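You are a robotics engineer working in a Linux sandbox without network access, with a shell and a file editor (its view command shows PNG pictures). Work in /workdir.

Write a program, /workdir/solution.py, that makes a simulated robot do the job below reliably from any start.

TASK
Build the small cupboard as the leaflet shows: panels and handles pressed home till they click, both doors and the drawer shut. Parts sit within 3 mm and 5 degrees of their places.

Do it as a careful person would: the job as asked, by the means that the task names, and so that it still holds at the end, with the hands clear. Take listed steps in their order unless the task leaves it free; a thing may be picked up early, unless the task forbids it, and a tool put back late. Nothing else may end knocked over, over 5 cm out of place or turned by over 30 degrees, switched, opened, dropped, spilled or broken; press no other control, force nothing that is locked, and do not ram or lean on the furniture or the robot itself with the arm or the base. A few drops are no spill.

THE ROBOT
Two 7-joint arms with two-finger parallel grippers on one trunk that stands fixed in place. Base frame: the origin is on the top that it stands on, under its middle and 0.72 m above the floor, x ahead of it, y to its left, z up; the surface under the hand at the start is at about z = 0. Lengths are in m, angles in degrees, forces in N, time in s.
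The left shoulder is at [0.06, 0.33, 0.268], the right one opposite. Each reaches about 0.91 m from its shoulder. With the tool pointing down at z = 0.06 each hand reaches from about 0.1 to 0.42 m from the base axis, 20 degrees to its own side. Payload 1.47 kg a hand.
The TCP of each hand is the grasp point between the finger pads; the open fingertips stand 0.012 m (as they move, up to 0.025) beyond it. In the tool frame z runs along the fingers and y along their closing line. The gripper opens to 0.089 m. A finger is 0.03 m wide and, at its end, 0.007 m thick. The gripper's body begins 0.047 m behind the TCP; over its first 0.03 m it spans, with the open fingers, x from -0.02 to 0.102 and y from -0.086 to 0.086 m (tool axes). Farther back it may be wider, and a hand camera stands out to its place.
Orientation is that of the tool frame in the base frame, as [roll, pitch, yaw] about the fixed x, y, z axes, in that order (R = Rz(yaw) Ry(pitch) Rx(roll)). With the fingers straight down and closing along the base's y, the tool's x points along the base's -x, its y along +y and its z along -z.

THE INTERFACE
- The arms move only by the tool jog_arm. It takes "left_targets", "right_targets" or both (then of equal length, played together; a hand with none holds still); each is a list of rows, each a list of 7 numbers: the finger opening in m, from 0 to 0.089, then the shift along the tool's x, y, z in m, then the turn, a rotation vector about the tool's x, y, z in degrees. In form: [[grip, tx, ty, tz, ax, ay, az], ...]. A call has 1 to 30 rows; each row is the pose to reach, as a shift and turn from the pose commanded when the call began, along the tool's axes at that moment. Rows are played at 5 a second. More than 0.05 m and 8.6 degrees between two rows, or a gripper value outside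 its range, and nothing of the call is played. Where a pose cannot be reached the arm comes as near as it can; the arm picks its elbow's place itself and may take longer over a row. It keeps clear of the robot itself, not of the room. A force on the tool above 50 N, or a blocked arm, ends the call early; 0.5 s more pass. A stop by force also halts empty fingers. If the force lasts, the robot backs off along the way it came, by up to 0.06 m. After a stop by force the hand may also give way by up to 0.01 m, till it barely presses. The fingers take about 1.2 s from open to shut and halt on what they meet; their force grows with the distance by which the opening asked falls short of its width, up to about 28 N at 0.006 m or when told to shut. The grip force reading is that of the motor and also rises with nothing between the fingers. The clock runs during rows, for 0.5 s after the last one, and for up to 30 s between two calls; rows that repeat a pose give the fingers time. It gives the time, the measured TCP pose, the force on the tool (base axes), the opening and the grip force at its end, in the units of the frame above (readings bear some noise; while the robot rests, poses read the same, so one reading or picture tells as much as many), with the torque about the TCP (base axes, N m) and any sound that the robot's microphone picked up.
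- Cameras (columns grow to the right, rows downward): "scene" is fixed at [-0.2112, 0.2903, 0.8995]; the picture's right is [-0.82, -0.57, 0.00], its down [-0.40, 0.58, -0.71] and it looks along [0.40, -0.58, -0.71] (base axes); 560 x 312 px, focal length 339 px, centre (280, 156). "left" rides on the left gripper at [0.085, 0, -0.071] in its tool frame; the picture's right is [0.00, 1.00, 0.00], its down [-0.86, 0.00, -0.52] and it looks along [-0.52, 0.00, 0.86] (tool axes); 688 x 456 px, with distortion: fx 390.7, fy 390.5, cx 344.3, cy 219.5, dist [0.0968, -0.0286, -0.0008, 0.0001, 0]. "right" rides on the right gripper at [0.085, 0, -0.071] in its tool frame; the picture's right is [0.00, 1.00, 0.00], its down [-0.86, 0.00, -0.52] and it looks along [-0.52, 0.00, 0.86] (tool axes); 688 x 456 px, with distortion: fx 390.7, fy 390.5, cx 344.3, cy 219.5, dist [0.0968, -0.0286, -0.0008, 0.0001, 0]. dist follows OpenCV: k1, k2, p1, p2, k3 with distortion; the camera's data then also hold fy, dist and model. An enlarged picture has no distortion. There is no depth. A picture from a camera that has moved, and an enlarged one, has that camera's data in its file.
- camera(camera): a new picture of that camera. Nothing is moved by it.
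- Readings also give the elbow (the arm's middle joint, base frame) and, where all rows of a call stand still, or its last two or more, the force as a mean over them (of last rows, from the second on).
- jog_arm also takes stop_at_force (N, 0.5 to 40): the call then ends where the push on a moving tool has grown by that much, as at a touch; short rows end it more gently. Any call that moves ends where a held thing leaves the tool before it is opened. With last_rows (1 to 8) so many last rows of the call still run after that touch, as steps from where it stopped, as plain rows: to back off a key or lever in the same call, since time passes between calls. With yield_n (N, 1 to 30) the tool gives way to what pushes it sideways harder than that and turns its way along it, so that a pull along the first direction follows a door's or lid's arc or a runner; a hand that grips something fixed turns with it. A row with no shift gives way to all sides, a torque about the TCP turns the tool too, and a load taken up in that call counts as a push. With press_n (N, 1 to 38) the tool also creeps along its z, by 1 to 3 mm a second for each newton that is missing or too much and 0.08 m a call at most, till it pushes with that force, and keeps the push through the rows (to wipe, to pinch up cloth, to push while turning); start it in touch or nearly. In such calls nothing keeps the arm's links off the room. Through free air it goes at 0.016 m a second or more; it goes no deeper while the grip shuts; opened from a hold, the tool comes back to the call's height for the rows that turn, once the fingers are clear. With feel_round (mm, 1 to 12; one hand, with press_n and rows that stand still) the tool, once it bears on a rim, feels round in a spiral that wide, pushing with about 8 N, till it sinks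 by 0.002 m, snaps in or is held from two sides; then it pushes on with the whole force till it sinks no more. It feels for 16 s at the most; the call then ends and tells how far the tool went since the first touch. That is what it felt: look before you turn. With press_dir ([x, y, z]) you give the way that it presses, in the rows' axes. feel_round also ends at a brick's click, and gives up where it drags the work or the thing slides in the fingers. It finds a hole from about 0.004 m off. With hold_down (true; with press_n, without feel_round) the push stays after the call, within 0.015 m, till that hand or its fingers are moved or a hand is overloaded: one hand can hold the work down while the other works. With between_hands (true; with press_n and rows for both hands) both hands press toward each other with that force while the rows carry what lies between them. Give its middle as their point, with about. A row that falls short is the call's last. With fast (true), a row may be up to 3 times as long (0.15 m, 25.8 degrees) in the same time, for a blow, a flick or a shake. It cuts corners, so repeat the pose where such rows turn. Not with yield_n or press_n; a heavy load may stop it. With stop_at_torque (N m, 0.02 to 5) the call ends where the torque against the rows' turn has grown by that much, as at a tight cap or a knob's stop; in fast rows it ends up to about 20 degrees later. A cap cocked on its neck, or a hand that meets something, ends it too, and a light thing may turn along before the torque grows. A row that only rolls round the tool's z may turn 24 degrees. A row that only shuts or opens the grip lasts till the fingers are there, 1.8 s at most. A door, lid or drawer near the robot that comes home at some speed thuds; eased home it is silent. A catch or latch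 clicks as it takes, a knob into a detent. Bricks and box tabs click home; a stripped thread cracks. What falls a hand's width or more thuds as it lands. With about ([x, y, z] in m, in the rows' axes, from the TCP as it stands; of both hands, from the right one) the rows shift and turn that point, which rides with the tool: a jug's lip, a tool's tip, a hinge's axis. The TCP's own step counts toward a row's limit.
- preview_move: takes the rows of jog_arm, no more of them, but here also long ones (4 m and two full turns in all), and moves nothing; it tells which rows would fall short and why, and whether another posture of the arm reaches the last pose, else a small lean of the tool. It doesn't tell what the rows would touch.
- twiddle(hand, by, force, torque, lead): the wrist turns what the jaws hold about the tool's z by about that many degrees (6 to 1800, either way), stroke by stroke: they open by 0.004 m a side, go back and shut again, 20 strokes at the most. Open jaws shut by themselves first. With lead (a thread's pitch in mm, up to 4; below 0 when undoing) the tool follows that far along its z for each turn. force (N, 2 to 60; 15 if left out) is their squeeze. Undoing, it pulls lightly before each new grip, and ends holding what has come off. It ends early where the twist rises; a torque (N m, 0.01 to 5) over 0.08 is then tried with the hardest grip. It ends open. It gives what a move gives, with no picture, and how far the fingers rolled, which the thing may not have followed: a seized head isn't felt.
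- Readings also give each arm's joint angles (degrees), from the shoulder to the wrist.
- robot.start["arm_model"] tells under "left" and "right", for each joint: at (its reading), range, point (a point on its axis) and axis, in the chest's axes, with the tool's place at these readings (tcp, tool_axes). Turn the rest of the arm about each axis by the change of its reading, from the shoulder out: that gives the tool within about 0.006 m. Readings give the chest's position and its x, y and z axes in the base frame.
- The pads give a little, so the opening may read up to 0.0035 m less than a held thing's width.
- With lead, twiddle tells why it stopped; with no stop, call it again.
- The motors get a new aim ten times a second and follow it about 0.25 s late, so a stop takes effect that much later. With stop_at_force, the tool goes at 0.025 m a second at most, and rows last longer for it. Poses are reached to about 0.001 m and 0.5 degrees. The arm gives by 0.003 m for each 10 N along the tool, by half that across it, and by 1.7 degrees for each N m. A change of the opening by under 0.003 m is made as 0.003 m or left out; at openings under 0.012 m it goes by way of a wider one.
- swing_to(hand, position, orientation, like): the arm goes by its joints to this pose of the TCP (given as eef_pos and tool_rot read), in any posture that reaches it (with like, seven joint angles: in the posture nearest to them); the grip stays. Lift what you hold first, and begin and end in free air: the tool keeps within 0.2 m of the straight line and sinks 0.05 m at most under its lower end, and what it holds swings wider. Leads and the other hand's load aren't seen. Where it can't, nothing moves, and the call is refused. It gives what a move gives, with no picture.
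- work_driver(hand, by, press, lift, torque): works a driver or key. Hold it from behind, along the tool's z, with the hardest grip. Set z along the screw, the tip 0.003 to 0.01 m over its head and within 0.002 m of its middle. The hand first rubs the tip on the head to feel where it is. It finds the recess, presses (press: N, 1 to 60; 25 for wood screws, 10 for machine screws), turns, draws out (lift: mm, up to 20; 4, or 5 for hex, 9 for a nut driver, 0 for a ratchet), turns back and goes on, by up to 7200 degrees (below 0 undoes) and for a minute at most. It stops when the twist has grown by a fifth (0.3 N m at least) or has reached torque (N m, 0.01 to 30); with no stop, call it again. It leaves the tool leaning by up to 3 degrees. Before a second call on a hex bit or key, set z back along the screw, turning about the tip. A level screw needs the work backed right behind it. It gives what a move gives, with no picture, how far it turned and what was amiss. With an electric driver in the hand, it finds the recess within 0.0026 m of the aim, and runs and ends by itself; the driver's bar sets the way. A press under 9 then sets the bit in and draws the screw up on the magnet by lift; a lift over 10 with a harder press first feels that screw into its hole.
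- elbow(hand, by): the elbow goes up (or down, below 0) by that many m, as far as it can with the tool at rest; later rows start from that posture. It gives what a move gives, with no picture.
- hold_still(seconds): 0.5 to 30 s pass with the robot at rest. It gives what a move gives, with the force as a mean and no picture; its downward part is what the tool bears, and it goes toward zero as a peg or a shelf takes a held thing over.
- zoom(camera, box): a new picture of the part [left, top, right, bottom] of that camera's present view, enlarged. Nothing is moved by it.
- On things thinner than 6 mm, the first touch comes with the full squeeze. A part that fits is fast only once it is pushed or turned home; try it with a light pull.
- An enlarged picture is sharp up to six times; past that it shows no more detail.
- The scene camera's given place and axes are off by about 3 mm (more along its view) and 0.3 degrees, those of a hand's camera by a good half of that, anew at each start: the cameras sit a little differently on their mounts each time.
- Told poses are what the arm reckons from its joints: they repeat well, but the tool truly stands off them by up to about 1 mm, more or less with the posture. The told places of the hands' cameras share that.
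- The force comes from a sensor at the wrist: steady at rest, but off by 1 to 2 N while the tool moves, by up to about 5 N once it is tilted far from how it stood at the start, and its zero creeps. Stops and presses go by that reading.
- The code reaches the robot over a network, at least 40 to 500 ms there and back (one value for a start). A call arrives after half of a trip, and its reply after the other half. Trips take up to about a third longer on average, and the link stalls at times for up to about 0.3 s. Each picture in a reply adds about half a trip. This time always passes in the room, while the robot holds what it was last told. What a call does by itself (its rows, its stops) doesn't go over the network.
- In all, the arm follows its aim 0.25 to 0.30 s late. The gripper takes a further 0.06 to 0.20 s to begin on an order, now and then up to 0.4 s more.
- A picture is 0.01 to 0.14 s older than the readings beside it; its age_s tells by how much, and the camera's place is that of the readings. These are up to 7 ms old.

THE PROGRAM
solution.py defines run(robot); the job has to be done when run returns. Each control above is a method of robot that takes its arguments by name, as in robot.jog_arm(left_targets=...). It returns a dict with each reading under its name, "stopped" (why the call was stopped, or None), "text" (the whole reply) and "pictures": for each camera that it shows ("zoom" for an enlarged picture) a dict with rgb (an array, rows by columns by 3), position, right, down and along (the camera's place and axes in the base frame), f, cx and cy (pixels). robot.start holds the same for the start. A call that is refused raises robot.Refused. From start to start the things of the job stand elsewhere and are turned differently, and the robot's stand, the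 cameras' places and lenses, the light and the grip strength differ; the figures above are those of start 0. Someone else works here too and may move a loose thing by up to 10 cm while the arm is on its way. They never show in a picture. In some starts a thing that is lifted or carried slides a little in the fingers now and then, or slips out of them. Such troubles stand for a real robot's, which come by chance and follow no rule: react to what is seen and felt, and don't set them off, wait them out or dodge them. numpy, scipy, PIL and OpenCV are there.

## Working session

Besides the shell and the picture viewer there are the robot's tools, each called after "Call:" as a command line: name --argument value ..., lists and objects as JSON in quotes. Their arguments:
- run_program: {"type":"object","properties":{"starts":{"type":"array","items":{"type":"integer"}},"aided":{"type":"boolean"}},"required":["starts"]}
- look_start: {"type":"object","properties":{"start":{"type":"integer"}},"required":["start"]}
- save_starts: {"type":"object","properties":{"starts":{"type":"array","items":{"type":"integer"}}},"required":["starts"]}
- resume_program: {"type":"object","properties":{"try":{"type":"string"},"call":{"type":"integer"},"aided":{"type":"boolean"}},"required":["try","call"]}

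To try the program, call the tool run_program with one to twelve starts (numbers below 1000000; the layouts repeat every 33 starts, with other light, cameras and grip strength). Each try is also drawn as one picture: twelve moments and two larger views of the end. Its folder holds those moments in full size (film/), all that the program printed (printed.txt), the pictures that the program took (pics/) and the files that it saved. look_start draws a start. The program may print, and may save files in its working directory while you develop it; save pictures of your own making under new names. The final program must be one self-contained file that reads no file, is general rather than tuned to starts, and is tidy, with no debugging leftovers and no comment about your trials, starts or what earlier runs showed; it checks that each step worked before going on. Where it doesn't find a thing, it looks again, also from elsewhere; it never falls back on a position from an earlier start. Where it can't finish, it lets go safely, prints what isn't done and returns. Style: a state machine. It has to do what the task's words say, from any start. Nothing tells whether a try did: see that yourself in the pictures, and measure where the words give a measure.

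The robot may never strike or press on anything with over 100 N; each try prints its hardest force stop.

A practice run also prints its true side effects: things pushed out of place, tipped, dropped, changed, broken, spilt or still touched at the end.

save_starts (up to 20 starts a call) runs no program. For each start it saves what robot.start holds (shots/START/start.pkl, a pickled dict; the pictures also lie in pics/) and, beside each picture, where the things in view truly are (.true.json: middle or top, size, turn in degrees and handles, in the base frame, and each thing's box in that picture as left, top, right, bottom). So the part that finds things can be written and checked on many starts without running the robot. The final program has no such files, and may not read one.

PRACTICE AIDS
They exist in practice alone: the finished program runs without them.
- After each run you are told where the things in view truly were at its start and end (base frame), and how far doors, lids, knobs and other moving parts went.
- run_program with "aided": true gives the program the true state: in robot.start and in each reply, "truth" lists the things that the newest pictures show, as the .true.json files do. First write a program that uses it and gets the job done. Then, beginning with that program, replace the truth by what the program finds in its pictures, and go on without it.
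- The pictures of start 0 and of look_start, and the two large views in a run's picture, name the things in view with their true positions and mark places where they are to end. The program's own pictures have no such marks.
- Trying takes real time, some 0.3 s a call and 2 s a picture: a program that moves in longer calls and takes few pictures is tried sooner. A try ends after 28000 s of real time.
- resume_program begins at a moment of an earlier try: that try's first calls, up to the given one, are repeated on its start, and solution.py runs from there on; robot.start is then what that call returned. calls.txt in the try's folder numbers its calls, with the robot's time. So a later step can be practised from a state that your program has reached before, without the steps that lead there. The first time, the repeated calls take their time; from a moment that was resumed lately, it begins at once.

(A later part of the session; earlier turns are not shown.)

```bash
cd /workdir && cat src/08_plan.py src/09_build.py
```

```text
# ---------------------------------------------------------------- the leaflet's steps, and which hand takes what

@dataclass(eq=False)
class Step:
    """A part's seat in the cupboard, the way to it (shifts in the cupboard's axes), the hardest push
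    that it may need, and the points of the part on which fingertips can press it home."""
    kind: Kind
    seat: np.ndarray
    way: tuple
    push: float = 0.0
    spots: tuple = ()


def steps_of_leaflet():
    def panels(back, side, z, top):
        spots = [(0, 0, top + 8)]
        return [Step(back, mm(0, 52, z), (mm(z=35), mm(z=14)), 32, spots)] + [
            Step(side, mm(82 * s, 0, z) @ turn("z", 90), (mm(0, -7, top + 30), mm(0, -7, 14), mm(z=14)), 32, spots)
            for s in BOTH]

    return [*panels(TALL_BACK, TALL_SIDE, 22, 100),
            *[Step(kind, mm(43 * s, -53, 22), (mm(3 * s, -7, 130), mm(3 * s, -7, 14), mm(z=14)))
              for kind, s in zip((LEFT_DOOR, RIGHT_DOOR), BOTH)],
            *[Step(CLIP, mm(25.75 * s, -53, 102.4), (mm(z=50), mm(z=26)), 32, [(0, 0, 18)]) for s in BOTH],
            Step(SHELF, mm(z=122), (mm(z=35), mm(z=14)), 42, [(0, 30, 30), (-75, 0, 22), (75, 0, 22)]),
            *panels(LOW_BACK, LOW_SIDE, 144, 55),
            Step(TOP, mm(z=199), (mm(z=35), mm(z=14)), 42, [(0, 45, 14), (-72, 0, 14), (72, 0, 14)]),
            Step(HANDLE, mm(z=223), (mm(z=35), mm(z=14)), 25, [(0, 0, 40), (-30, 0, 40), (30, 0, 40)]),
            Step(DRAWER, mm(0, -95, 144), (mm(0, -88, 25), mm(0, -80, 1.5)))]


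@dataclass
class Move:
    """One carry: of what, by which arm and grasp, from which posture to which, and to where."""
    thing: Thing
    arm: Arm
    grasp: Grasp
    taking: np.ndarray
    putting: np.ndarray
    goal: np.ndarray
    cost: float
    final: bool = False


LOW = (mm(z=8),)


class Planner(Sight):
    """Chooses arms and grasps, and places to set a part down where it has to be taken anew."""

    def holds(self, thing, pose, way=(mm(z=60),)):
        """The arms and grasps that can take or leave a thing at a pose, each with its cost and posture."""
        result = {}
        for arm in self.arms:
            obstacles = self.obstacles(arm, [thing], planning=True)
            if clearance(moved(thing.kind.shape.solids, way[0] @ pose), obstacles) < 5 * MM:
                continue
            for index, grasp in enumerate(thing.kind.grasps):
                tool, hand = pose @ grasp.tool, hand_solids(grasp.opening)
                poses = [tool, tool @ mm(z=-25), tool @ mm(z=-50), *[T @ tool for T in way[::-1]]]
                solids = moved(hand, poses)
                if lowest(solids) > 0.5 * MM and clearance(solids, obstacles) > 0.5 * MM:
                    chain = self.follow(arm, [tool, *poses[2:]], hand, obstacles)
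                    if chain:
                        result[arm, index] = (grasp.cost + max(map(strain, chain)), chain[0])
        return result

    def layovers(self, thing):
        """Poses in which a part can be left for a while: in a free pocket, or on bare table."""
        taken = [other.pocket for other in self.standing([thing]) if other.pocket is not None]
        poses = [self.insert.pose @ pocket @ twin for kind, pocket in POCKETS for twin in (np.eye(4), *HALF_TURN)
                 if kind is thing.kind and not any(pocket is other for other in taken)]
        if thing.kind is HANDLE and self.cupboard.kind.shape.bounds[1, 2] > 0.2:
            poses += [self.cupboard.pose @ turn("z", yaw) @ mm(0, 74 if yaw % 180 else 44, 213) @ twin
                      for yaw in (0, 90, 180, 270) for twin in HANDLE.twins]
        grid, bare = self.bare
        radius = np.linalg.norm(np.ptp(thing.kind.shape.bounds, axis=0)) / 2
        spots = grid[cv2.distanceTransform(np.pad(bare[1:-1, 1:-1], 1), cv2.DIST_L2, 5) * CELL > radius]
        spots = spots[distances(spots, np.vstack([t.solids for t in self.standing([thing])])).min(1) > radius + 0.01]
        reaches = [np.linalg.norm(spots[:, :2] - arm.shoulder[:2], axis=1) for arm in self.arms]
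        for index in {np.argmin(cost) for cost in (*[abs(r - 0.38) for r in reaches], np.maximum(*reaches)) if len(cost)}:
            for rest, yaw in product(thing.kind.rests(), range(0, 360, 45)):
                poses.append(flat(*spots[index, :2], yaw) @ frame(-apply(rest, thing.kind.shape.middle) * [1, 1, 0]) @ rest)
        return poses

    def pocket_at(self, kind, pose):
        """The pocket in which a part stands at this pose, or None."""
        return next((pocket for own, pocket in POCKETS
                     if own is kind and gap(self.insert.pose @ pocket, pose)[0] < 0.01), None)

    def seats(self, thing, step):
        """The ways of holding a part at its seat, for each of the turns that leave it the same."""
        axes = frame(rotation=self.cupboard.pose[:3, :3])
        way = [axes @ T @ inverse(axes) for T in step.way]
        poses = [self.cupboard.pose @ step.seat @ twin for twin in thing.kind.twins]
        return [(pose, self.holds(thing, pose, way)) for pose in poses]

    def cheapest(self, thing, holds, targets):
        """The easiest carry from a set of holds to one of the (pose, holds) targets, or None."""
        moves = [Move(thing, arm, thing.kind.grasps[index], joints, there[arm, index][1], pose,
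                      cost + there[arm, index][0] + 0.2 * (arm is not self.cupboard.seen_by))
                 for pose, there in targets for (arm, index), (cost, joints) in holds.items() if (arm, index) in there]
        return min(moves, key=lambda move: move.cost, default=None)

    def plan(self, thing, step):
        """The next carry that brings a part towards its seat."""
        here, targets, stations = self.holds(thing, thing.pose), self.seats(thing, step), []
        if not any(holds for _, holds in targets):
            return self.make_way(thing, step)
        for hops in range(4):
            if move := self.cheapest(thing, here, targets):
                return replace(move, final=hops == 0)
            stations = stations or [(pose, self.holds(thing, pose)) for pose in self.layovers(thing)]
            targets = [(pose, {key: (cost + move.cost, joints) for key, (cost, joints) in holds.items()})
                       for pose, holds in stations if (move := self.cheapest(thing, holds, targets))]
        raise Trouble(f"no hand can bring the {thing.kind.name} to its seat")

    def make_way(self, thing, step):
        """The smallest move of the cupboard after which a hand can get at the seat with ease."""
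        cupboard, start = self.cupboard, self.cupboard.pose
        here, obstacles = self.holds(cupboard, start, LOW), self.obstacles(self.left, [cupboard], planning=True)
        changes = product((0, -0.04, 0.04, -0.08, 0.08), (0, -0.04, 0.04, -0.08, 0.08), (0, -25, 25, -55, 55, -90, 90))
        try:
            for x, y, yaw in sorted(changes, key=lambda change: np.hypot(*change[:2]) / 0.04 + abs(change[2]) / 30)[1:]:
                cupboard.pose = shift(x, y) @ start @ turn("z", yaw)
                way = [mm(z=10) @ T for T in line(start, cupboard.pose, 0.01)]
                if (clearance(moved(cupboard.kind.shape.solids, way), obstacles) > 4 * MM
                        and any(cost < 1.5 for _, holds in self.seats(thing, step) for cost, _ in holds.values())
                        and (move := self.cheapest(cupboard, here, [(cupboard.pose, self.holds(cupboard, cupboard.pose, LOW))]))):
                    return move
        finally:
            cupboard.pose = start
        raise Trouble(f"no hand can get at the seat of the {thing.kind.name}")


def assembly(members):
    """The cupboard as far as it is built. It can be lifted by the parts that are snapped into it."""
    holds = [replace(grasp, tool=seat @ grasp.tool) for kind, seat in members
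             if kind not in (LEFT_DOOR, RIGHT_DOOR, CLIP, DRAWER) for grasp in kind.grasps if grasp.tool[2, 2] < -0.8]
    return Kind("cupboard", joined(members), holds)


# ---------------------------------------------------------------- handling the parts

ENTERED = 6.5 * MM
AROUND = ((0, 0), (0, 1.3), (0, -1.3), (1.5, 0), (-1.5, 0))


class Hands(Planner):
    """Takes, puts down and presses."""

    def take(self, move):
        """Looks at the thing from above its grasp, grips it and lifts it clear."""
        thing, arm, grasp = move.thing, move.arm, move.grasp
        arm.grip(grasp.opening)
        for _ in range(2):
            expected = thing.pose
            self.approach(arm, thing, grasp, move.taking)
            if not self.observe(thing, arm):
                self.find(thing)
                raise Trouble(f"the {thing.kind.name} was not where it had been")
            if gap(expected, thing.pose)[0] < 6 * MM:
                break
        tool = thing.pose @ grasp.tool
        above = thing.corners[:, 2].max() + 8 * MM - lowest(moved(arm.hand(), tool))
        near = tool @ shift(z=-np.clip(above / max(-tool[2, 2], 0.5), 0.015, 0.05))
        arm.settle(near)
        if arm.feel(frame((arm.aim - near)[:3, 3]) @ tool, 4, 4 * MM) and gap(arm.pose, tool)[0] > 2.5 * MM:
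            arm.slide(near)
            raise Trouble(f"something is in the way of the fingers at the {thing.kind.name}")
        arm.grip(0)
        if abs(arm.width - grasp.width) > 3 * MM:
            arm.grip(grasp.opening)
            arm.slide(near)
            raise Trouble(f"the fingers missed the {thing.kind.name}")
        off = inverse(arm.pose) @ tool
        seat = shift(off[0, 3], 0, off[2, 3]) @ turn("y", np.degrees(rotation_vector(off)[1])) @ inverse(grasp.tool)
        arm.load = Load(thing, grasp, seat, thing.pose)
        if thing is self.cupboard:
            arm.slide(LOW[0] @ arm.aim, 2 * MM)
        else:
            way = thing.pose[:3, 2] if thing.pocket is not None else UP
            arm.slide(frame(way * 0.035) @ arm.aim, 8 * MM)
        thing.pocket = None

    def approach(self, arm, thing, grasp, joints):
        """Goes to where the camera sees the thing well: backed off from the grasp, and beside a thin thing."""
        tool, hand = thing.pose @ grasp.tool, arm.hand()
        size = np.ptp(apply(inverse(tool), thing.corners)[:, :2], axis=0)
        obstacles = self.obstacles(arm, planning=True)
        aside = np.sign(self.insert.pose[:3, 1] @ tool[:3, 1]) * 0.06 * (size[1] < 0.025 < size[0] / 2)
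        for back, side in product((0.085 + 0.7 * size.min(), 0.085, 0.05), (-aside, aside, 0)):
            pose = tool @ shift(0, side, -back)
            chain = self.follow(arm, [tool, tool @ shift(z=-back / 2), pose], hand, obstacles, joints)
            if chain and clearance(moved(hand, pose), obstacles) > 5 * MM:
                return self.travel(arm, pose, chain[-1])
        raise Trouble(f"the {arm.side} arm cannot get at the {thing.kind.name}")

    def look_across(self, arm):
        """Has the other camera measure how far the load has slid between the fingers."""
        load, other = arm.load, self.other(arm)
        shape, pose = load.thing.kind.shape, arm.pose @ load.seat
        middle, obstacles, hand = apply(pose, shape.middle), self.obstacles(other), hand_solids(WIDE)
        body, offers = np.vstack([arm.trunk(arm.joints), arm.links(arm.joints), MAST]), []
        for azimuth, tilt, distance in product(range(0, 360, 15), (70, 55), (0.27, 0.36, 0.48)):
            vantage = looking(middle, distance, azimuth, tilt)
            eye = (vantage @ CAMERA)[:3, 3]
            facing = abs(unit(eye - middle) @ arm.pose[:3, 1])
            if (facing > 0.45 and distances(np.linspace(middle, eye, 12)[1:], body).min() > 0.04
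                    and clearance(moved(hand, vantage), obstacles) > 0.03
                    and (chain := self.follow(other, [vantage], hand, obstacles))):
                offers.append((strain(chain[0]) + distance - 4 * facing, vantage, chain[0]))
        other.grip(WIDE)
        for _, vantage, joints in sorted(offers, key=lambda offer: offer[0])[:6]:
            with suppress(Trouble):
                self.travel(other, vantage, joints, alone=False)
                break
        else:
            raise Trouble(f"the {load.thing.kind.name} cannot be looked at from the side")
        corners = apply(pose, shape.corners)
        view = self.view(other, corners + 0.02 * unit(corners - middle))
        self.park(other)
        others = self.blockers(load.thing) + [(Shape(*finger_pieces(arm.width)), arm.pose)]
        slides = [mm(x, 0, z) @ turn("y", angle) for angle, x, z in product((0, -7, 7, -15, 15), (0, -7, 7), (0, 6, 12))]
        found, share = refit(shape, pose, [view], others, (1, 0.05, 1, 0, 1, 0), slides, arm.pose @ mm(z=12))
        if share < 0.55:
            raise Trouble(f"the {load.thing.kind.name} is not to be made out in the fingers")
        seat = inverse(arm.pose) @ found
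        seat = shift(y=(load.seat - seat)[1, 3]) @ seat
        if np.abs(apply(seat, shape.corners) - apply(load.seat, shape.corners)).max() > 2.5 * MM:
            load.seat = seat

    def lower(self, arm, goal, shifts=AROUND[:1]):
        """Lets the load sink to the goal, shifted this way and that till it gets there. Gives what the
        force read before the touch, or None."""
        for x, y in shifts:
            arm.settle(arm.holding(mm(z=14) @ goal @ mm(x, y)))
            rest, arm.heard = arm.force, []
            for force in (3.5, 6, 8):
                touched = arm.feel(shift(z=-arm.height(goal) - 5 * MM) @ arm.aim, force)
                if not touched or not 2.5 * MM < arm.height(goal) < ENTERED:
                    break
            if touched and arm.height(goal) < ENTERED:
                return rest
        arm.slide(mm(z=14 - arm.height(goal) / MM) @ arm.aim)
        return None

    def let_go(self, arm):
        """Opens the fingers and backs off."""
        load, arm.load = arm.load, None
        load.thing.pose, load.thing.seen_by = arm.pose @ load.seat, None
        arm.grip(load.grasp.opening)
        arm.slide(arm.aim @ mm(z=-50), 10 * MM)

    def put_down(self, arm, goal, joints):
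        """Sets the load down on the table, in a pocket or on the cupboard."""
        thing = arm.load.thing
        pocket = self.pocket_at(thing.kind, goal)
        if thing is self.cupboard:
            arm.slide(arm.holding(LOW[0] @ goal), 8 * MM)
        else:
            self.travel(arm, arm.holding(mm(z=50) @ goal), joints)
            arm.feel(arm.holding(mm(z=16) @ goal), 5, 5 * MM)
        if pocket is None:
            arm.feel(arm.holding(mm(z=-4) @ goal), 2.5)
        elif self.lower(arm, goal, AROUND[:3]) is None:
            arm.slide(arm.holding(mm(z=130) @ goal))
            self.look_across(arm)
            arm.feel(arm.holding(mm(z=16) @ goal), 5, 5 * MM)
            if self.lower(arm, goal, AROUND) is None:
                raise Trouble(f"the {thing.kind.name} does not go into its pocket")
        self.let_go(arm)
        thing.pose, thing.pocket = shift(*(thing.pose - goal)[:2, 3]) @ goal, pocket

    def press(self, arm, way, most, rest):
        """Pushes ever harder till it clicks, keeps the push straight, and eases it again. `rest` is what
        the force read before the touch."""
        start = arm.pose
        for force in np.linspace(most / 5, most, 5):
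            if "snap" in arm.heard or gap(arm.pose, start)[0] > 12 * MM:
                break
            missing = -way * force - (arm.force - rest)
            arm.slide(frame(-arm.give((missing + way * (missing @ way)) / 2)) @ arm.aim, MM)
        arm.slide(frame(arm.give(arm.force - rest)) @ arm.aim)
        return "snap" in arm.heard

    def poke(self, tools, way, most, run=8 * MM):
        """Presses with shut fingers from the best of these poses, and tells whether it clicked."""
        hand, offers = hand_solids(0), []
        for arm, tool in product(self.arms, tools):
            obstacles, poses = self.obstacles(arm, planning=True), [frame(-way * d) @ tool for d in (0.012, 0.004, -run)]
            if clearance(moved(hand, poses[:2]), obstacles) > MM and (chain := self.follow(arm, poses, hand, obstacles)):
                effort = strain(chain[0]) + np.abs(chain[0] - arm.joints).max() / 200 + (arm is not self.cupboard.seen_by)
                offers.append((effort, arm, poses, chain[0]))
        if not offers:
            raise Trouble("no hand can get there to press")
        _, arm, (start, _, end), joints = min(offers, key=lambda offer: offer[0])
        arm.grip(0)
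        self.travel(arm, start, joints)
        arm.settle(start)
        rest, arm.heard = arm.force, []
        clicked = (arm.feel(end, 4) and self.press(arm, way, most, rest)) or "snap" in arm.heard
        arm.slide(frame(-way * 0.012) @ arm.aim)
        return clicked


def fingertip(point, yaws, leans=(0,)):
    """Poses in which the shut fingers point down at a frame's origin."""
    return [point @ turn("z", yaw) @ DOWN @ turn("x", lean) @ shift(z=-fingertips(0)) for yaw in yaws for lean in leans]


# ---------------------------------------------------------------- the state machine

class Builder(Hands):
    """Each state is a method that does its part of the work and gives the next state."""

    def __init__(self, robot):
        super().__init__(robot)
        self.steps = steps_of_leaflet()
        self.members = [(PLINTH, np.eye(4))]
        self.move = self.twin = None
        self.clicked = False
        self.troubles = self.misses = 0

    def run(self):
        state = self.look_around
        while state:
            try:
                state = state()
            except Trouble as trouble:
                print(f"Trouble: {trouble}.")
                self.troubles += 1
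                state = self.recover if self.troubles < 3 else None

    @property
    def step(self):
        return self.steps[0]

    def seat(self, offset=np.eye(4)):
        """Where the part is to go, moved by `offset` in the cupboard's axes."""
        return self.cupboard.pose @ offset @ self.step.seat @ self.twin

    def look_around(self):
        for attempt in range(3):
            if not (missing := self.survey(attempt)):
                return self.choose
        print("Not found:", ", ".join(missing))
        return None

    def choose(self):
        if not self.steps:
            return self.finish
        things = [thing for thing in self.things if thing.kind is self.step.kind]
        seat = (self.cupboard.pose @ self.step.seat)[:3, 3]
        thing = min(things, key=lambda t: (not t.lost, t.pocket is not None, np.linalg.norm(t.middle - seat)))
        for lost in (self.cupboard, thing):
            if lost.lost:
                self.find(lost)
        self.move = self.plan(thing, self.step)
        return self.measure

    def measure(self):
        """Has the hand that is to carry the part measure where it comes from and where it goes."""
        move = self.move
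        for arm in (self.other(move.arm), move.arm):
            self.calibrate(arm)
        racked = move.thing.pocket is not None or self.pocket_at(move.thing.kind, move.goal) is not None
        for base, needed in ((self.insert, racked), (self.cupboard, move.final)):
            if needed and base.seen_by is not move.arm:
                self.inspect(base, move.arm)
                return self.choose
        return self.fetch

    def fetch(self):
        move = self.move
        turned = inverse(self.cupboard.pose @ self.step.seat) @ move.goal
        self.twin, self.misses = min(move.thing.kind.twins, key=lambda twin: gap(twin, turned)[1]), 0
        self.take(move)
        return self.bring if move.final else self.lay_over

    def lay_over(self):
        self.put_down(self.move.arm, self.move.goal, self.move.putting)
        return self.choose

    def bring(self):
        arm = self.move.arm
        self.travel(arm, arm.holding(self.seat(self.step.way[0])), self.move.putting)
        for offset in self.step.way[1:]:
            if arm.feel(arm.holding(self.seat(offset)), 5, 5 * MM):
                return self.realign
        return {CLIP: self.fit_clip, DRAWER: self.slide_drawer}.get(self.step.kind, self.insert_part)

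    def realign(self):
        """After a miss: backs the part out and measures it anew against the cupboard."""
        arm = self.move.arm
        self.misses += 1
        back = self.seat(self.step.way[0])[:3, 3] - (arm.pose @ arm.load.seat)[:3, 3]
        for share in ([1, 1, 0], [0, 0, 1]):
            arm.slide(frame(back * share) @ arm.aim, 0.015)
        if self.misses > 3 or self.step.kind not in RACKED:
            raise Trouble(f"the {self.step.kind.name} does not go into its seat")
        self.look_across(arm)
        self.inspect(self.cupboard, arm)
        return self.bring

    def insert_part(self):
        arm, step = self.move.arm, self.step
        rest = self.lower(arm, self.seat(), AROUND[:1] if step.kind in RACKED and not self.misses else AROUND)
        if rest is None:
            return self.realign
        self.clicked = step.push and self.press(arm, -UP, step.push, rest)
        if not self.clicked and arm.height(self.seat()) > 3 * MM:
            return self.realign
        self.let_go(arm)
        return self.press_home

    def fit_clip(self):
        """The clip goes in tipped, till its low end meets the notch's end, and is then brought level."""
        arm, step = self.move.arm, self.step
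        side = np.sign(step.seat[0, 3])
        pivot = step.seat @ mm(18 * side, 0, 13)

        def tipped(x, z, angle):
            return arm.holding(self.seat(mm(x * side, 0, z) @ pivot @ turn("y", angle * side) @ inverse(pivot)))

        arm.settle(tipped(-2, 22, 8))
        rest, arm.heard = arm.force, []
        if arm.feel(tipped(-2, 2.5, 8), 3):
            return self.realign
        arm.jog([tipped(*row) for row in ((-1, 2.5, 8), (0.3, 2.5, 8), (1.5, 2.5, 8), (1.5, 2.5, 6), (1.5, 2.5, 4),
                                          (1, 2.5, 2), (0.5, 2.5, 0), (0, 2.5, 0), (0, 2.5, 0))], stop_at_force=8)
        arm.feel(tipped(0, -2, 0), 4)
        if arm.height(self.seat()) > 3.5 * MM:
            return self.realign
        self.clicked = self.press(arm, -UP, step.push, rest)
        self.let_go(arm)
        return self.press_home

    def slide_drawer(self):
        arm = self.move.arm
        arm.settle(arm.holding(self.seat(self.step.way[-1])))
        if arm.feel(arm.holding(self.seat(mm(z=1))), 6, 5 * MM):
            return self.realign
        self.let_go(arm)
        pull = self.cupboard.pose @ self.step.seat @ mm(0, -19.5 - 15.5, 18)
        self.poke(fingertip(pull, (90, -90)), self.cupboard.pose[:3, 1], 12, 45 * MM)
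        self.step.seat = mm(0, -57.5, 144)
        self.clicked = True
        return self.check

    def press_home(self):
        step = self.step
        self.move.thing.pose = self.cupboard.pose @ step.seat
        for spot in step.spots:
            if not self.clicked:
                self.clicked = self.poke(fingertip(self.move.thing.pose @ mm(*spot), (0, 90, 180, 270)), -UP, step.push)
        return self.check

    def check(self):
        self.things.remove(self.move.thing)
        self.members.append((self.step.kind, self.step.seat))
        self.cupboard.kind = assembly(self.members)
        print(f"The {self.step.kind.name} is in.", self.clicked)
        self.steps.pop(0)
        self.troubles = 0
        self.inspect(self.cupboard, self.move.arm)
        return self.choose

    def recover(self):
        for arm in self.arms:
            if arm.load:
                arm.slide(mm(z=30) @ arm.aim)
                self.put_down(arm, arm.load.origin, self.move.taking)
        return self.choose

    def finish(self):
        for arm in self.arms:
            self.park(arm)


def run(robot):
    Builder(robot).run()
```

```bash
cd /workdir && cat dev/hooks.py dev/t13.py dev/dv.py dev/st.py dev/lg.py dev/mk.sh dev/sub.py dev/layouts.py; nproc; free -g
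```

```text
# ======== dev hooks
import pickle, time, sys, traceback
np.set_printoptions(precision=1,suppress=True,linewidth=200)
LOG=[]; CLOCK=[0]; TRUTH=[None]; VERB=[1]
def show(T): return '%.1f %.1f %.1f y%.1f t%.1f'%(*(T[:3,3]*1000),yaw_of(T),tilt_of(T))
def d6(T): return '%s %s'%(T[:3,3]*1000,np.degrees(rotation_vector(T)))
class Spy:
    def __init__(s,r): s.r=r; s.start=r.start; s.Refused=r.Refused; s.n=0
    def __getattr__(s,name):
        def f(**k):
            try: x=getattr(s.r,name)(**k)
            except s.r.Refused as e: print('   REFUSED',name,str(e)[:200]); raise
            s.n+=1; CLOCK[0]=x.get('clock',CLOCK[0]); CLOCK[1:]=[s.n]
            if x.get('truth'): TRUTH[0]=x['truth']
            return x
        return f
_call=Arm._call
def call(s,control,**k):
    n=len(s.heard)
    try: _call(s,control,**k)
    finally:
        st=[f.name for f in traceback.extract_stack()]; who=[n for n in st if n in('press','lower','fit_clip','slide_drawer','poke','put_down')]
        new=len(s.heard)>n
        if who and ('press' in who or who[-1] in('fit_clip','slide_drawer') or 'feel' in st) or s.stopped or new:
            print('   #%d %s %s z%.1f F%s w%.1f %s %s'%(CLOCK[1],s.side[0],who[-1] if who else st[-4],s.pose[2,3]*1000,s.force,s.width*1000,(s.stopped or '').replace('stopped in row','row').replace(' (%s hand)'%s.side,'').split('changed by as')[0].replace('the force on the tool ','F')[:70],s.heard[n:] or ''))
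Arm._call=call
_view=World.view
def view(s,arm,points=None):
    v=_view(s,arm,points); v.n=len(LOG); who=[f.name for f in traceback.extract_stack()][-3:-1]
    LOG.append(dict(n=v.n,call=CLOCK[1],who=who,side=arm.side,pose=arm.pose,width=arm.width,png=cv2.imencode('.png',v.rgb)[1],told=v.told,f=v.focal,centre=v.centre,blind=cv2.imencode('.png',np.uint8(v.blind))[1],lens=(arm.lens.mount.copy(),arm.lens.balance),truth=TRUTH[0],
        load=arm.load and (arm.load.thing.kind.name,arm.load.seat),things=[(t.kind.name,t.pose) for t in s.standing()],members=[(k.name,T) for k,T in s.members],fits=[]))
    return v
World.view=view
_fit=fit
def fit(shape,pose,views,*a,**k):
    T,q=_fit(shape,pose,views,*a,**k); who=traceback.extract_stack()[-2].name
    if who=='calibrate': print('  v%d %s %s q%.2f'%(views[-1].n,who,d6(inverse(pose)@T),q),views[0].lens.mount*1000)
    return T,q
_refit=refit
def refit(shape,pose,views,*a,**k):
    T,q=_refit(shape,pose,views,*a,**k); who=traceback.extract_stack()[-2].name
    LOG[views[-1].n]['fits'].append((T,q,pose))
    if who!='observe': print('  v%d %s %s q%.2f'%(views[-1].n,who,d6(inverse(pose)@T),q))
    return T,q
_observe=Sight.observe
def observe(s,thing,arm):
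    old=thing.pose; r=_observe(s,thing,arm); T,q,_=max(LOG[-1]['fits'],key=lambda f:f[1])
    key={'cupboard':'plinth','plinth':'plinth','left door':'pink','right door':'pink','tall side':'tall side','door handle':'door handle'}.get(thing.kind.name,thing.kind.name)
    c=apply(T,[0,0,0] if thing is s.cupboard else thing.kind.shape.middle); tt=min([t for t in TRUTH[0] or [] if key in t['name']],key=lambda t:np.linalg.norm(c-t['centre']),default=None)
    err='' if tt is None else 'err %s %.1f'%((T[:3,:3].T@(c-tt['centre']))[:2]*1000,(yaw_of(T)-tt['yaw']+45)%90-45)
    print('  v%d %s observe %s %s q%.2f %s %s'%(len(LOG)-1,arm.side[0],thing.kind.name,d6(inverse(old)@T),q,err,'' if r else 'NOT SEEN')); return r
Sight.observe=observe
_cand=Sight.candidates
def candidates(s,kinds,views,*a,**k):
    r=_cand(s,kinds,views,*a,**k); print('  v%d cand'%views[-1].n,' | '.join('%.2f %s %.0f,%.0f,%.0f'%(m,t.kind.name[:6],*t.pose[:2,3]*1000,yaw_of(t.pose))+('t%.0f'%tilt_of(t.pose) if tilt_of(t.pose)>1 else '') for m,t in r[:5])); return r
Sight.candidates=candidates
_plan=Planner.plan
def plan(s,thing,step):
    m=_plan(s,thing,step); print('#%d t%.0f PLAN %s %s g%d cost %.1f final %s q %s -> %s'%(CLOCK[1],CLOCK[0],m.thing.kind.name,m.arm.side,[g is m.grasp for g in m.thing.kind.grasps].index(True),m.cost,m.final,np.int32(m.taking),np.int32(m.putting))); return m
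Planner.plan=plan
_height=Arm.height
_feel=Arm.feel
def feel(s,*a,**k):
    r=_feel(s,*a,**k); f=sys._getframe(1)
    if f.f_code.co_name=='lower': print('      h%.1f'%(s.height(f.f_locals['goal'])*1000),(f.f_locals['x'],f.f_locals['y']))
    return r
Arm.feel=feel
_run=run
def run(robot):
    t=time.time(); c=time.process_time()
    try: _run(Spy(robot))
    except Exception: traceback.print_exc(file=sys.stdout)
    finally:
        pickle.dump(LOG,open('log.pkl','wb')); print('END calls',CLOCK[1],'clock %.0f real %.0f cpu %.0f views %d'%(CLOCK[0],time.time()-t,time.process_time()-c,len(LOG)))
# ---- checkpoints for resume_program
import io, os
def _ids():
    g={'K'+k.name:k for k in globals().values() if isinstance(k,Kind)}
    g.update({'P%d'%i:p for i,(k,p) in enumerate(POCKETS)}); return g
def save_state(b):
    ids={id(v):k for k,v in _ids().items()}
    class P(pickle.Pickler):
        def persistent_id(s,o):
            if isinstance(o,Spy): return 'robot'
            if isinstance(o,Kind) and o.name=='cupboard': return 'Kplinth'
            if isinstance(o,Step): return 'step'
            return ids.get(id(o))
        def reducer_override(s,o):
            if type(o).__name__ in('Thing','Arm','Lens','Load','Grasp','Move'): return dict,(),None,None,iter([('_cls',type(o).__name__),*o.__dict__.items()])
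            return NotImplemented
    d={k:v for k,v in b.__dict__.items() if k not in('move','parked','look_around')}; d['_n']=len(b.steps); d['_parked']=[b.parked[a] for a in b.arms]
    P(open('state_%d.pkl'%CLOCK[1],'wb')).dump(d)
def load_state(b,robot,path):
    ids=_ids(); ids['robot']=robot; ids['step']=None
    class U(pickle.Unpickler):
        def persistent_load(s,k): return ids[k]
    memo={}
    def conv(o):
        if id(o) in memo: return memo[id(o)]
        if isinstance(o,dict) and '_cls' in o:
            r=memo[id(o)]=object.__new__(globals()[o['_cls']]); r.__dict__.update({k:conv(v) for k,v in o.items() if k!='_cls'}); return r
        if isinstance(o,(list,tuple)): return type(o)(conv(x) for x in o)
        return o
    raw=U(open(path,'rb')).load(); d={k:conv(v) for k,v in raw.items()}
    n=d.pop('_n'); parked=d.pop('_parked'); d['steps']=b.steps[len(b.steps)-n:]; b.__dict__.update(d); b.parked=dict(zip(b.arms,parked))
    if len(b.members)>1: b.cupboard.kind=assembly(b.members)
_choose=Builder.choose
def choose(s):
    if not any(a.load for a in s.arms): save_state(s)
    return _choose(s)
Builder.choose=choose
RESUME=None
_init=Builder.__init__
def init(s,robot):
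    if not RESUME: return _init(s,robot)
    now=robot.start; robot.start=pickle.load(open('/workdir/shots/0/start.pkl','rb')); _init(s,robot); robot.start=now
    load_state(s,robot,RESUME); robot.n=int(RESUME.split('_')[-1][:-4]); CLOCK[1:]=[robot.n]; s.look_around=lambda: s.choose
Builder.__init__=init
_check=Builder.check
def check(s):
    name=s.step.kind.name; seat=s.step.seat; r=_check(s); T=TRUTH[0] or []
    p=[t for t in T if 'plinth' in t['name']]
    if p:
        P=flat(*p[0]['centre'][:2],p[0]['yaw']); print('   truth: cup',(s.cupboard.pose-P)[:2,3]*1000,'%.1f'%wrap(yaw_of(s.cupboard.pose)-yaw_of(P)),'|',' | '.join('%s %s y%d t%d'%(t['name'].replace('small ','').replace('cupboard ','')[:9],apply(inverse(P),t['centre'])*1000,wrap(t['yaw']-p[0]['yaw']),t['tilt']) for t in T if np.linalg.norm(np.subtract(t['centre'],p[0]['centre'])[:2])<.11 and (name.replace('left ','').replace('right ','') in t['name'] or 'pink' in t['name'] and abs(wrap(t['yaw']-p[0]['yaw']))>1)))
    return r
Builder.check=check
# offline feasibility of all steps on all layouts
exec(open('/workdir/dev/dv.py').read())
from layouts import truth
import os
def alltruth(s):
    T={}
    for t in truth(s): T[(t['name'],tuple(t['centre']))]=t
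    for d in glob.glob('/workdir/runs/01[45]_*'):
        if int(d.split('start')[1])%33==s:
            for x in pickle.load(open(d+'/survey.pkl','rb')):
                for t in x[3] or []: T.setdefault((t['name'],tuple(t['centre'])),t)
    return list(T.values())
def world_of(s):
    W=Planner(FakeRobot(s)); W.floor=.15; TT=alltruth(s); names={'small cupboard plinth':PLINTH,'small cupboard shelf':SHELF,'small cupboard top':TOP,'small drawer':DRAWER,'door handle':CLIP,'carrying handle':HANDLE,'packing insert':INSERT,'small cupboard leaflet':LEAFLET}
    for t in TT:
        k=names.get(t['name'])
        if k is None: continue
        T=tpose(t)
        if k is DRAWER: T=T@mm(0,-42.4)
        if k is CLIP: T=T@mm(0,7.5)
        if k is HANDLE: T=T@mm(0,20,10.25)@turn('x',97.2)
        if k is LEAFLET: T=T@mm(0,-96)@LEAFLET_REST
        if any(o.kind is k and gap(o.pose,T)[0]<.01 for o in W.things): continue
        W.things.append(Thing(k,T))
    g=lambda k:next((t for t in W.things if t.kind is k),None)
    W.insert,W.cupboard=g(INSERT),g(PLINTH)
    if W.insert is None or W.cupboard is None: return None
    if g(LEAFLET) is None:
        xs=max(t.corners[:,0].max() for t in W.things if abs(t.middle[1]-W.cupboard.middle[1])<.3)
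        W.things.append(Thing(LEAFLET,flat(min(.57,max(.51,xs+.02)),W.cupboard.middle[1],-90)@LEAFLET_REST))
    W.things+=[Thing(k,W.insert.pose@p,p) for k,p in POCKETS]
    W.fixed=np.vstack([TABLE,MAST,solids_of(box((810,1300),2000,(0,2000)))])
    grid=ground((-0.3,-1.1),(1.1,0.9),CELL); ymin=min(t.corners[:,1].min() for t in W.things)-.03
    W.bare=grid,np.uint8((grid[...,0]>.1)&(grid[...,0]<.55)&(grid[...,1]>ymin)&(grid[...,1]<W.insert.middle[1]+.25))
    return W
if __name__=='__main__':
  for s in map(int,sys.argv[1:]) if sys.argv[1:] else range(33):
    W=world_of(s)
    if W is None: print(s,'incomplete'); continue
    out=f'{s:2d} P {W.cupboard.pose[0,3]:.2f},{W.cupboard.pose[1,3]:.2f},{yaw_of(W.cupboard.pose):.0f}: '; members=[(PLINTH,np.eye(4))]; t0=time.time()
    for st in steps_of_leaflet():
        th=next((t for t in W.things if t.kind is st.kind),None)
        if th is None: out+='? '
        else:
            try:
                for k in range(4):
                    m=W.plan(th,st); out+=m.arm.side[0].upper()+('%.0f'%(m.grasp.cost*10) if m.grasp.cost else '')+(' ' if m.final else '>'); W.cupboard.seen_by=m.arm
                    if m.final: break
                    m.thing.pose=m.goal; out+='(cup %s)'%show(m.goal)[:-10] if m.thing is W.cupboard else ''
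            except Trouble as e: out+=f'[{st.kind.name} here={len(W.holds(th,th.pose))} seat={[len(h) for p,h in W.seats(th,st)]}] '
            W.things.remove(th)
        members.append((st.kind,st.seat)); W.cupboard.kind=assembly(members)
    print(out,'%.0fs'%(time.time()-t0),flush=True)
import sys,pickle,glob,json,time; sys.path.insert(0,'/workdir/dev')
for f in sorted(glob.glob('/workdir/src/[0-9]*.py')): exec(open(f).read())
from mont import mont
np.set_printoptions(precision=2,suppress=True,linewidth=170)
class FakeRobot:
    class Refused(Exception): pass
    def __init__(s,start): s.start=pickle.load(open(f'/workdir/shots/{start}/start.pkl','rb'))
def draw(view,shape,pose,others=(),im=None,colour=(0,0,255)):
    im=view.rgb[:,:,::-1].copy() if im is None else im
    i,pl,o=outline(shape,pose,view.pose[:3,3],others)
    for p in view.project(apply(pose,pl)):
        if np.all(np.abs(p)<5000): cv2.circle(im,tuple(int(x) for x in p*16),20,colour,-1,cv2.LINE_AA,4)
    return im
def sheet(ims,cols,scale=1.0,out='/workdir/dev/m.png',labels=None):
    h=max(i.shape[0] for i in ims);w=max(i.shape[1] for i in ims)
    ims=[cv2.resize(cv2.copyMakeBorder(i,0,h-i.shape[0],0,w-i.shape[1],0),None,fx=scale,fy=scale,interpolation=cv2.INTER_AREA) for i in ims]
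    for i,l in zip(ims,labels or []): cv2.putText(i,str(l),(3,14),0,0.45,(0,0,255),1)
    ims+=[ims[0]*0]*(-len(ims)%cols)
    cv2.imwrite(out,np.vstack([np.hstack(ims[k:k+cols]) for k in range(0,len(ims),cols)]))
def tpose(t,z=0): return flat(t['centre'][0],t['centre'][1],t['yaw'],z)
def show(T): return '%.2f %.2f %.2f yaw %.2f tilt %.2f'%(*(T[:3,3]*1000),yaw_of(T),tilt_of(T))
def shapefit(build,par,pose,views,iters=(2,1,0.7,0.5),others=(),prior=0.03):
    keys=list(par);x=np.r_[np.zeros(3),[par[k] for k in keys]];x0=x.copy()
    P=lambda x: flat(pose[0,3]+x[0]*MM,pose[1,3]+x[1]*MM,x[2])@shift(-pose[0,3],-pose[1,3])@pose
    for reach in iters:
        sh=build(**dict(zip(keys,x[3:])));T=P(x)
        D=[]
        for k in range(len(keys)):
            for eps in (1e-3,-1e-3):
                y=x[3:].copy();y[k]+=eps;s2=build(**dict(zip(keys,y)))
                if len(s2.point)==len(sh.point): break
            D.append(((s2.point-sh.point)/eps,(s2.radius-sh.radius)/eps))
        E=[]
        for v in views:
            idx,pl,out=outline(sh,T,v.pose[:3,3],others)
            e=find_edges(v,sh,T,reach*MM,others)
            j=np.array([np.argmin(np.linalg.norm(pl-p,axis=1)) for p in e[0]],int)
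            E.append((e,np.array([d[0][idx[j]]+d[1][idx[j]][:,None]*out[j] for d in D])))
        xb=x.copy()
        def mis(x): return np.concatenate([np.sum((v.project(apply(P(x),e[0]+np.tensordot(x[3:]-xb[3:],d,1)))-e[1])*e[2],1) for v,(e,d) in zip(views,E)])/MM
        x=least_squares(lambda x:np.r_[mis(x),prior*(x-x0)],x,loss='cauchy',f_scale=0.3*reach).x
    m=mis(x);print({k:round(float(a),2) for k,a in zip(keys,x[3:])},'| pose',show(P(x)),'| mad %.2f in %.2f'%(np.median(np.abs(m)),np.mean(np.abs(m)<0.5)))
    return build(**dict(zip(keys,x[3:]))),P(x)
exec(open('/workdir/dev/lg.py').read().split("if __name__")[0])
_h=open('/workdir/dev/hooks.py').read()
exec('class Spy: pass\n'+_h[_h.index('import io, os'):_h.index('_choose=')])
def state(run,call):
    r=FakeRobot(0); b=Builder(r); load_state(b,r,glob.glob(f'/workdir/runs/{run}*/state_{call}.pkl')[0]); return b
exec(open('/workdir/dev/dv.py').read())
KINDS={k.name:k for k in list(globals().values()) if isinstance(k,Kind)}
def d6(T): return '%s %s'%(T[:3,3]*1000,np.degrees(rotation_vector(T)))
def load(run):
    d=sorted(glob.glob(f'/workdir/runs/{run}*'))[0]; L=pickle.load(open(d+'/log.pkl','rb'))
    return L
def V(e):
    P=e['told']; p=dict(rgb=cv2.imdecode(e['png'],1),position=P[:3,3],right=P[:3,0],down=P[:3,1],along=P[:3,2],f=e['f'],cx=e['centre'][0]+.5,cy=e['centre'][1]+.5)
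    v=View(p,Lens(e['lens'][0].copy(),e['lens'][1]),moved(finger_solids(e['width']),e['pose']),np.zeros((0,16))); v.blind|=cv2.imdecode(e['blind'],0)>0
    return v
def cup(e):
    return next(T for n,T in e['things'] if n in('cupboard','plinth')), [(KINDS[n],T) for n,T in e['members']]
def pic(e,over=True):
    v=V(e); im=v.rgb[:,:,::-1].copy()
    if over:
        for n,T in e['things']:
            sh=joined(cup(e)[1]) if n=='cupboard' else KINDS[n].shape
            if n not in('leaflet','insert'): draw(v,sh,T,im=im,colour=(255,128,0))
        if e['load']: draw(v,joined([(KINDS[n],T) for n,T in e['members']]) if e['load'][0]=='cupboard' else KINDS[e['load'][0]].shape,e['pose']@e['load'][1],im=im)
    return im
if __name__=='__main__' and len(sys.argv)>2:
    L=load(sys.argv[1]); idx=[int(a) for a in sys.argv[4:]]
    sheet([pic(L[abs(i)],i>=0) for i in idx],int(sys.argv[2]),float(sys.argv[3]),labels=['%d %s'%(i,L[abs(i)]['who'][-1]) for i in idx])
#!/bin/bash
# mk.sh : dev build ; mk.sh final : clean build ; mk.sh RUNPREFIX CALL : dev build that resumes from runs/RUN*/state_CALL.pkl
cd /workdir
if [ "$1" = final ]; then cat src/0*.py > solution.py; else cat src/0*.py dev/hooks.py > solution.py
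if [ -n "$2" ]; then echo "RESUME='$(ls /workdir/runs/$1*/state_$2.pkl)'" >> solution.py; tail -1 solution.py; fi; fi
python -m py_compile solution.py && rm -rf __pycache__ && wc -l solution.py
def sub(f,a,b,c=1):
    f='/workdir/'+f; s=open(f).read(); assert s.count(a)>=1,(f,a); assert c!=1 or s.count(a)==1,('several',f,a); open(f,'w').write(s.replace(a,b))
import json, pickle, numpy as np, cv2
def truth(s):
    T={}
    for c in ['scene','right','left']:
        th=json.load(open(f'shots/{s}/pics/000_{c}.true.json'))['things']
        for t in th:
            T[(t['name'],tuple(t['centre']))]=t
    return list(T.values())
if __name__=='__main__':
  ims=[]
  for s in list(range(36)):
    T=truth(s)
    d=pickle.load(open(f'shots/{s}/start.pkl','rb'))
    im=np.full((330,400,3),255,np.uint8)
    P=lambda x,y:(int(200-y*200),int(230-x*200))
    cv2.putText(im,str(s),(5,20),0,0.6,(0,0,0),2)
    cv2.circle(im,P(0,0),4,(0,0,0),-1)
    for y in(.33,-.33): cv2.circle(im,P(0.06,y),10,(0,0,0),1)
    for h in ['left','right']: cv2.drawMarker(im,P(*d[h+'_eef_pos'][:2]),(0,0,255) if h=='left' else (255,0,0))
    cv2.drawMarker(im,P(*d['pictures']['scene']['position'][:2]),(0,150,0),cv2.MARKER_DIAMOND)
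    for t in T:
        a=np.radians(t['yaw']);u=np.array([np.cos(a),np.sin(a)]);v=np.array([-u[1],u[0]]);c=np.array(t['centre'][:2]);sx,sy=t['size'][:2]
        pts=np.array([P(*(c+u*i*sx/2+v*j*sy/2)) for i,j in[(1,1),(1,-1),(-1,-1),(-1,1)]])
        col={'small cupboard plinth':(0,0,255),'small cupboard shelf':(0,160,0),'small cupboard top':(255,0,0),'small drawer':(200,200,0)}.get(t['name'],(0,150,255) if 'handle' in t['name'] else (90,90,90))
        cv2.polylines(im,[pts],True,col,1)
        if t['size'][1]>0.1: cv2.line(im,P(*c),P(*(c-v*sy/2)),col,2)
    ims.append(im)
    print(s,len(T),d['left_eef_pos'],d['right_eef_pos'],d['chest position'],d['pictures']['scene']['position'], sorted(set(t['name'] for t in T if 'door' in t['name'] and 'handle' not in t['name'])))
  for k in range(3):
    cv2.imwrite(f'dev/lay{k}.png',np.vstack([np.hstack(ims[k*12+r*4:k*12+r*4+4]) for r in range(3)]))
2
               total        used        free      shared  buff/cache   available
Mem:               3           0           3           0           0           3
Swap:              0           0           0
```

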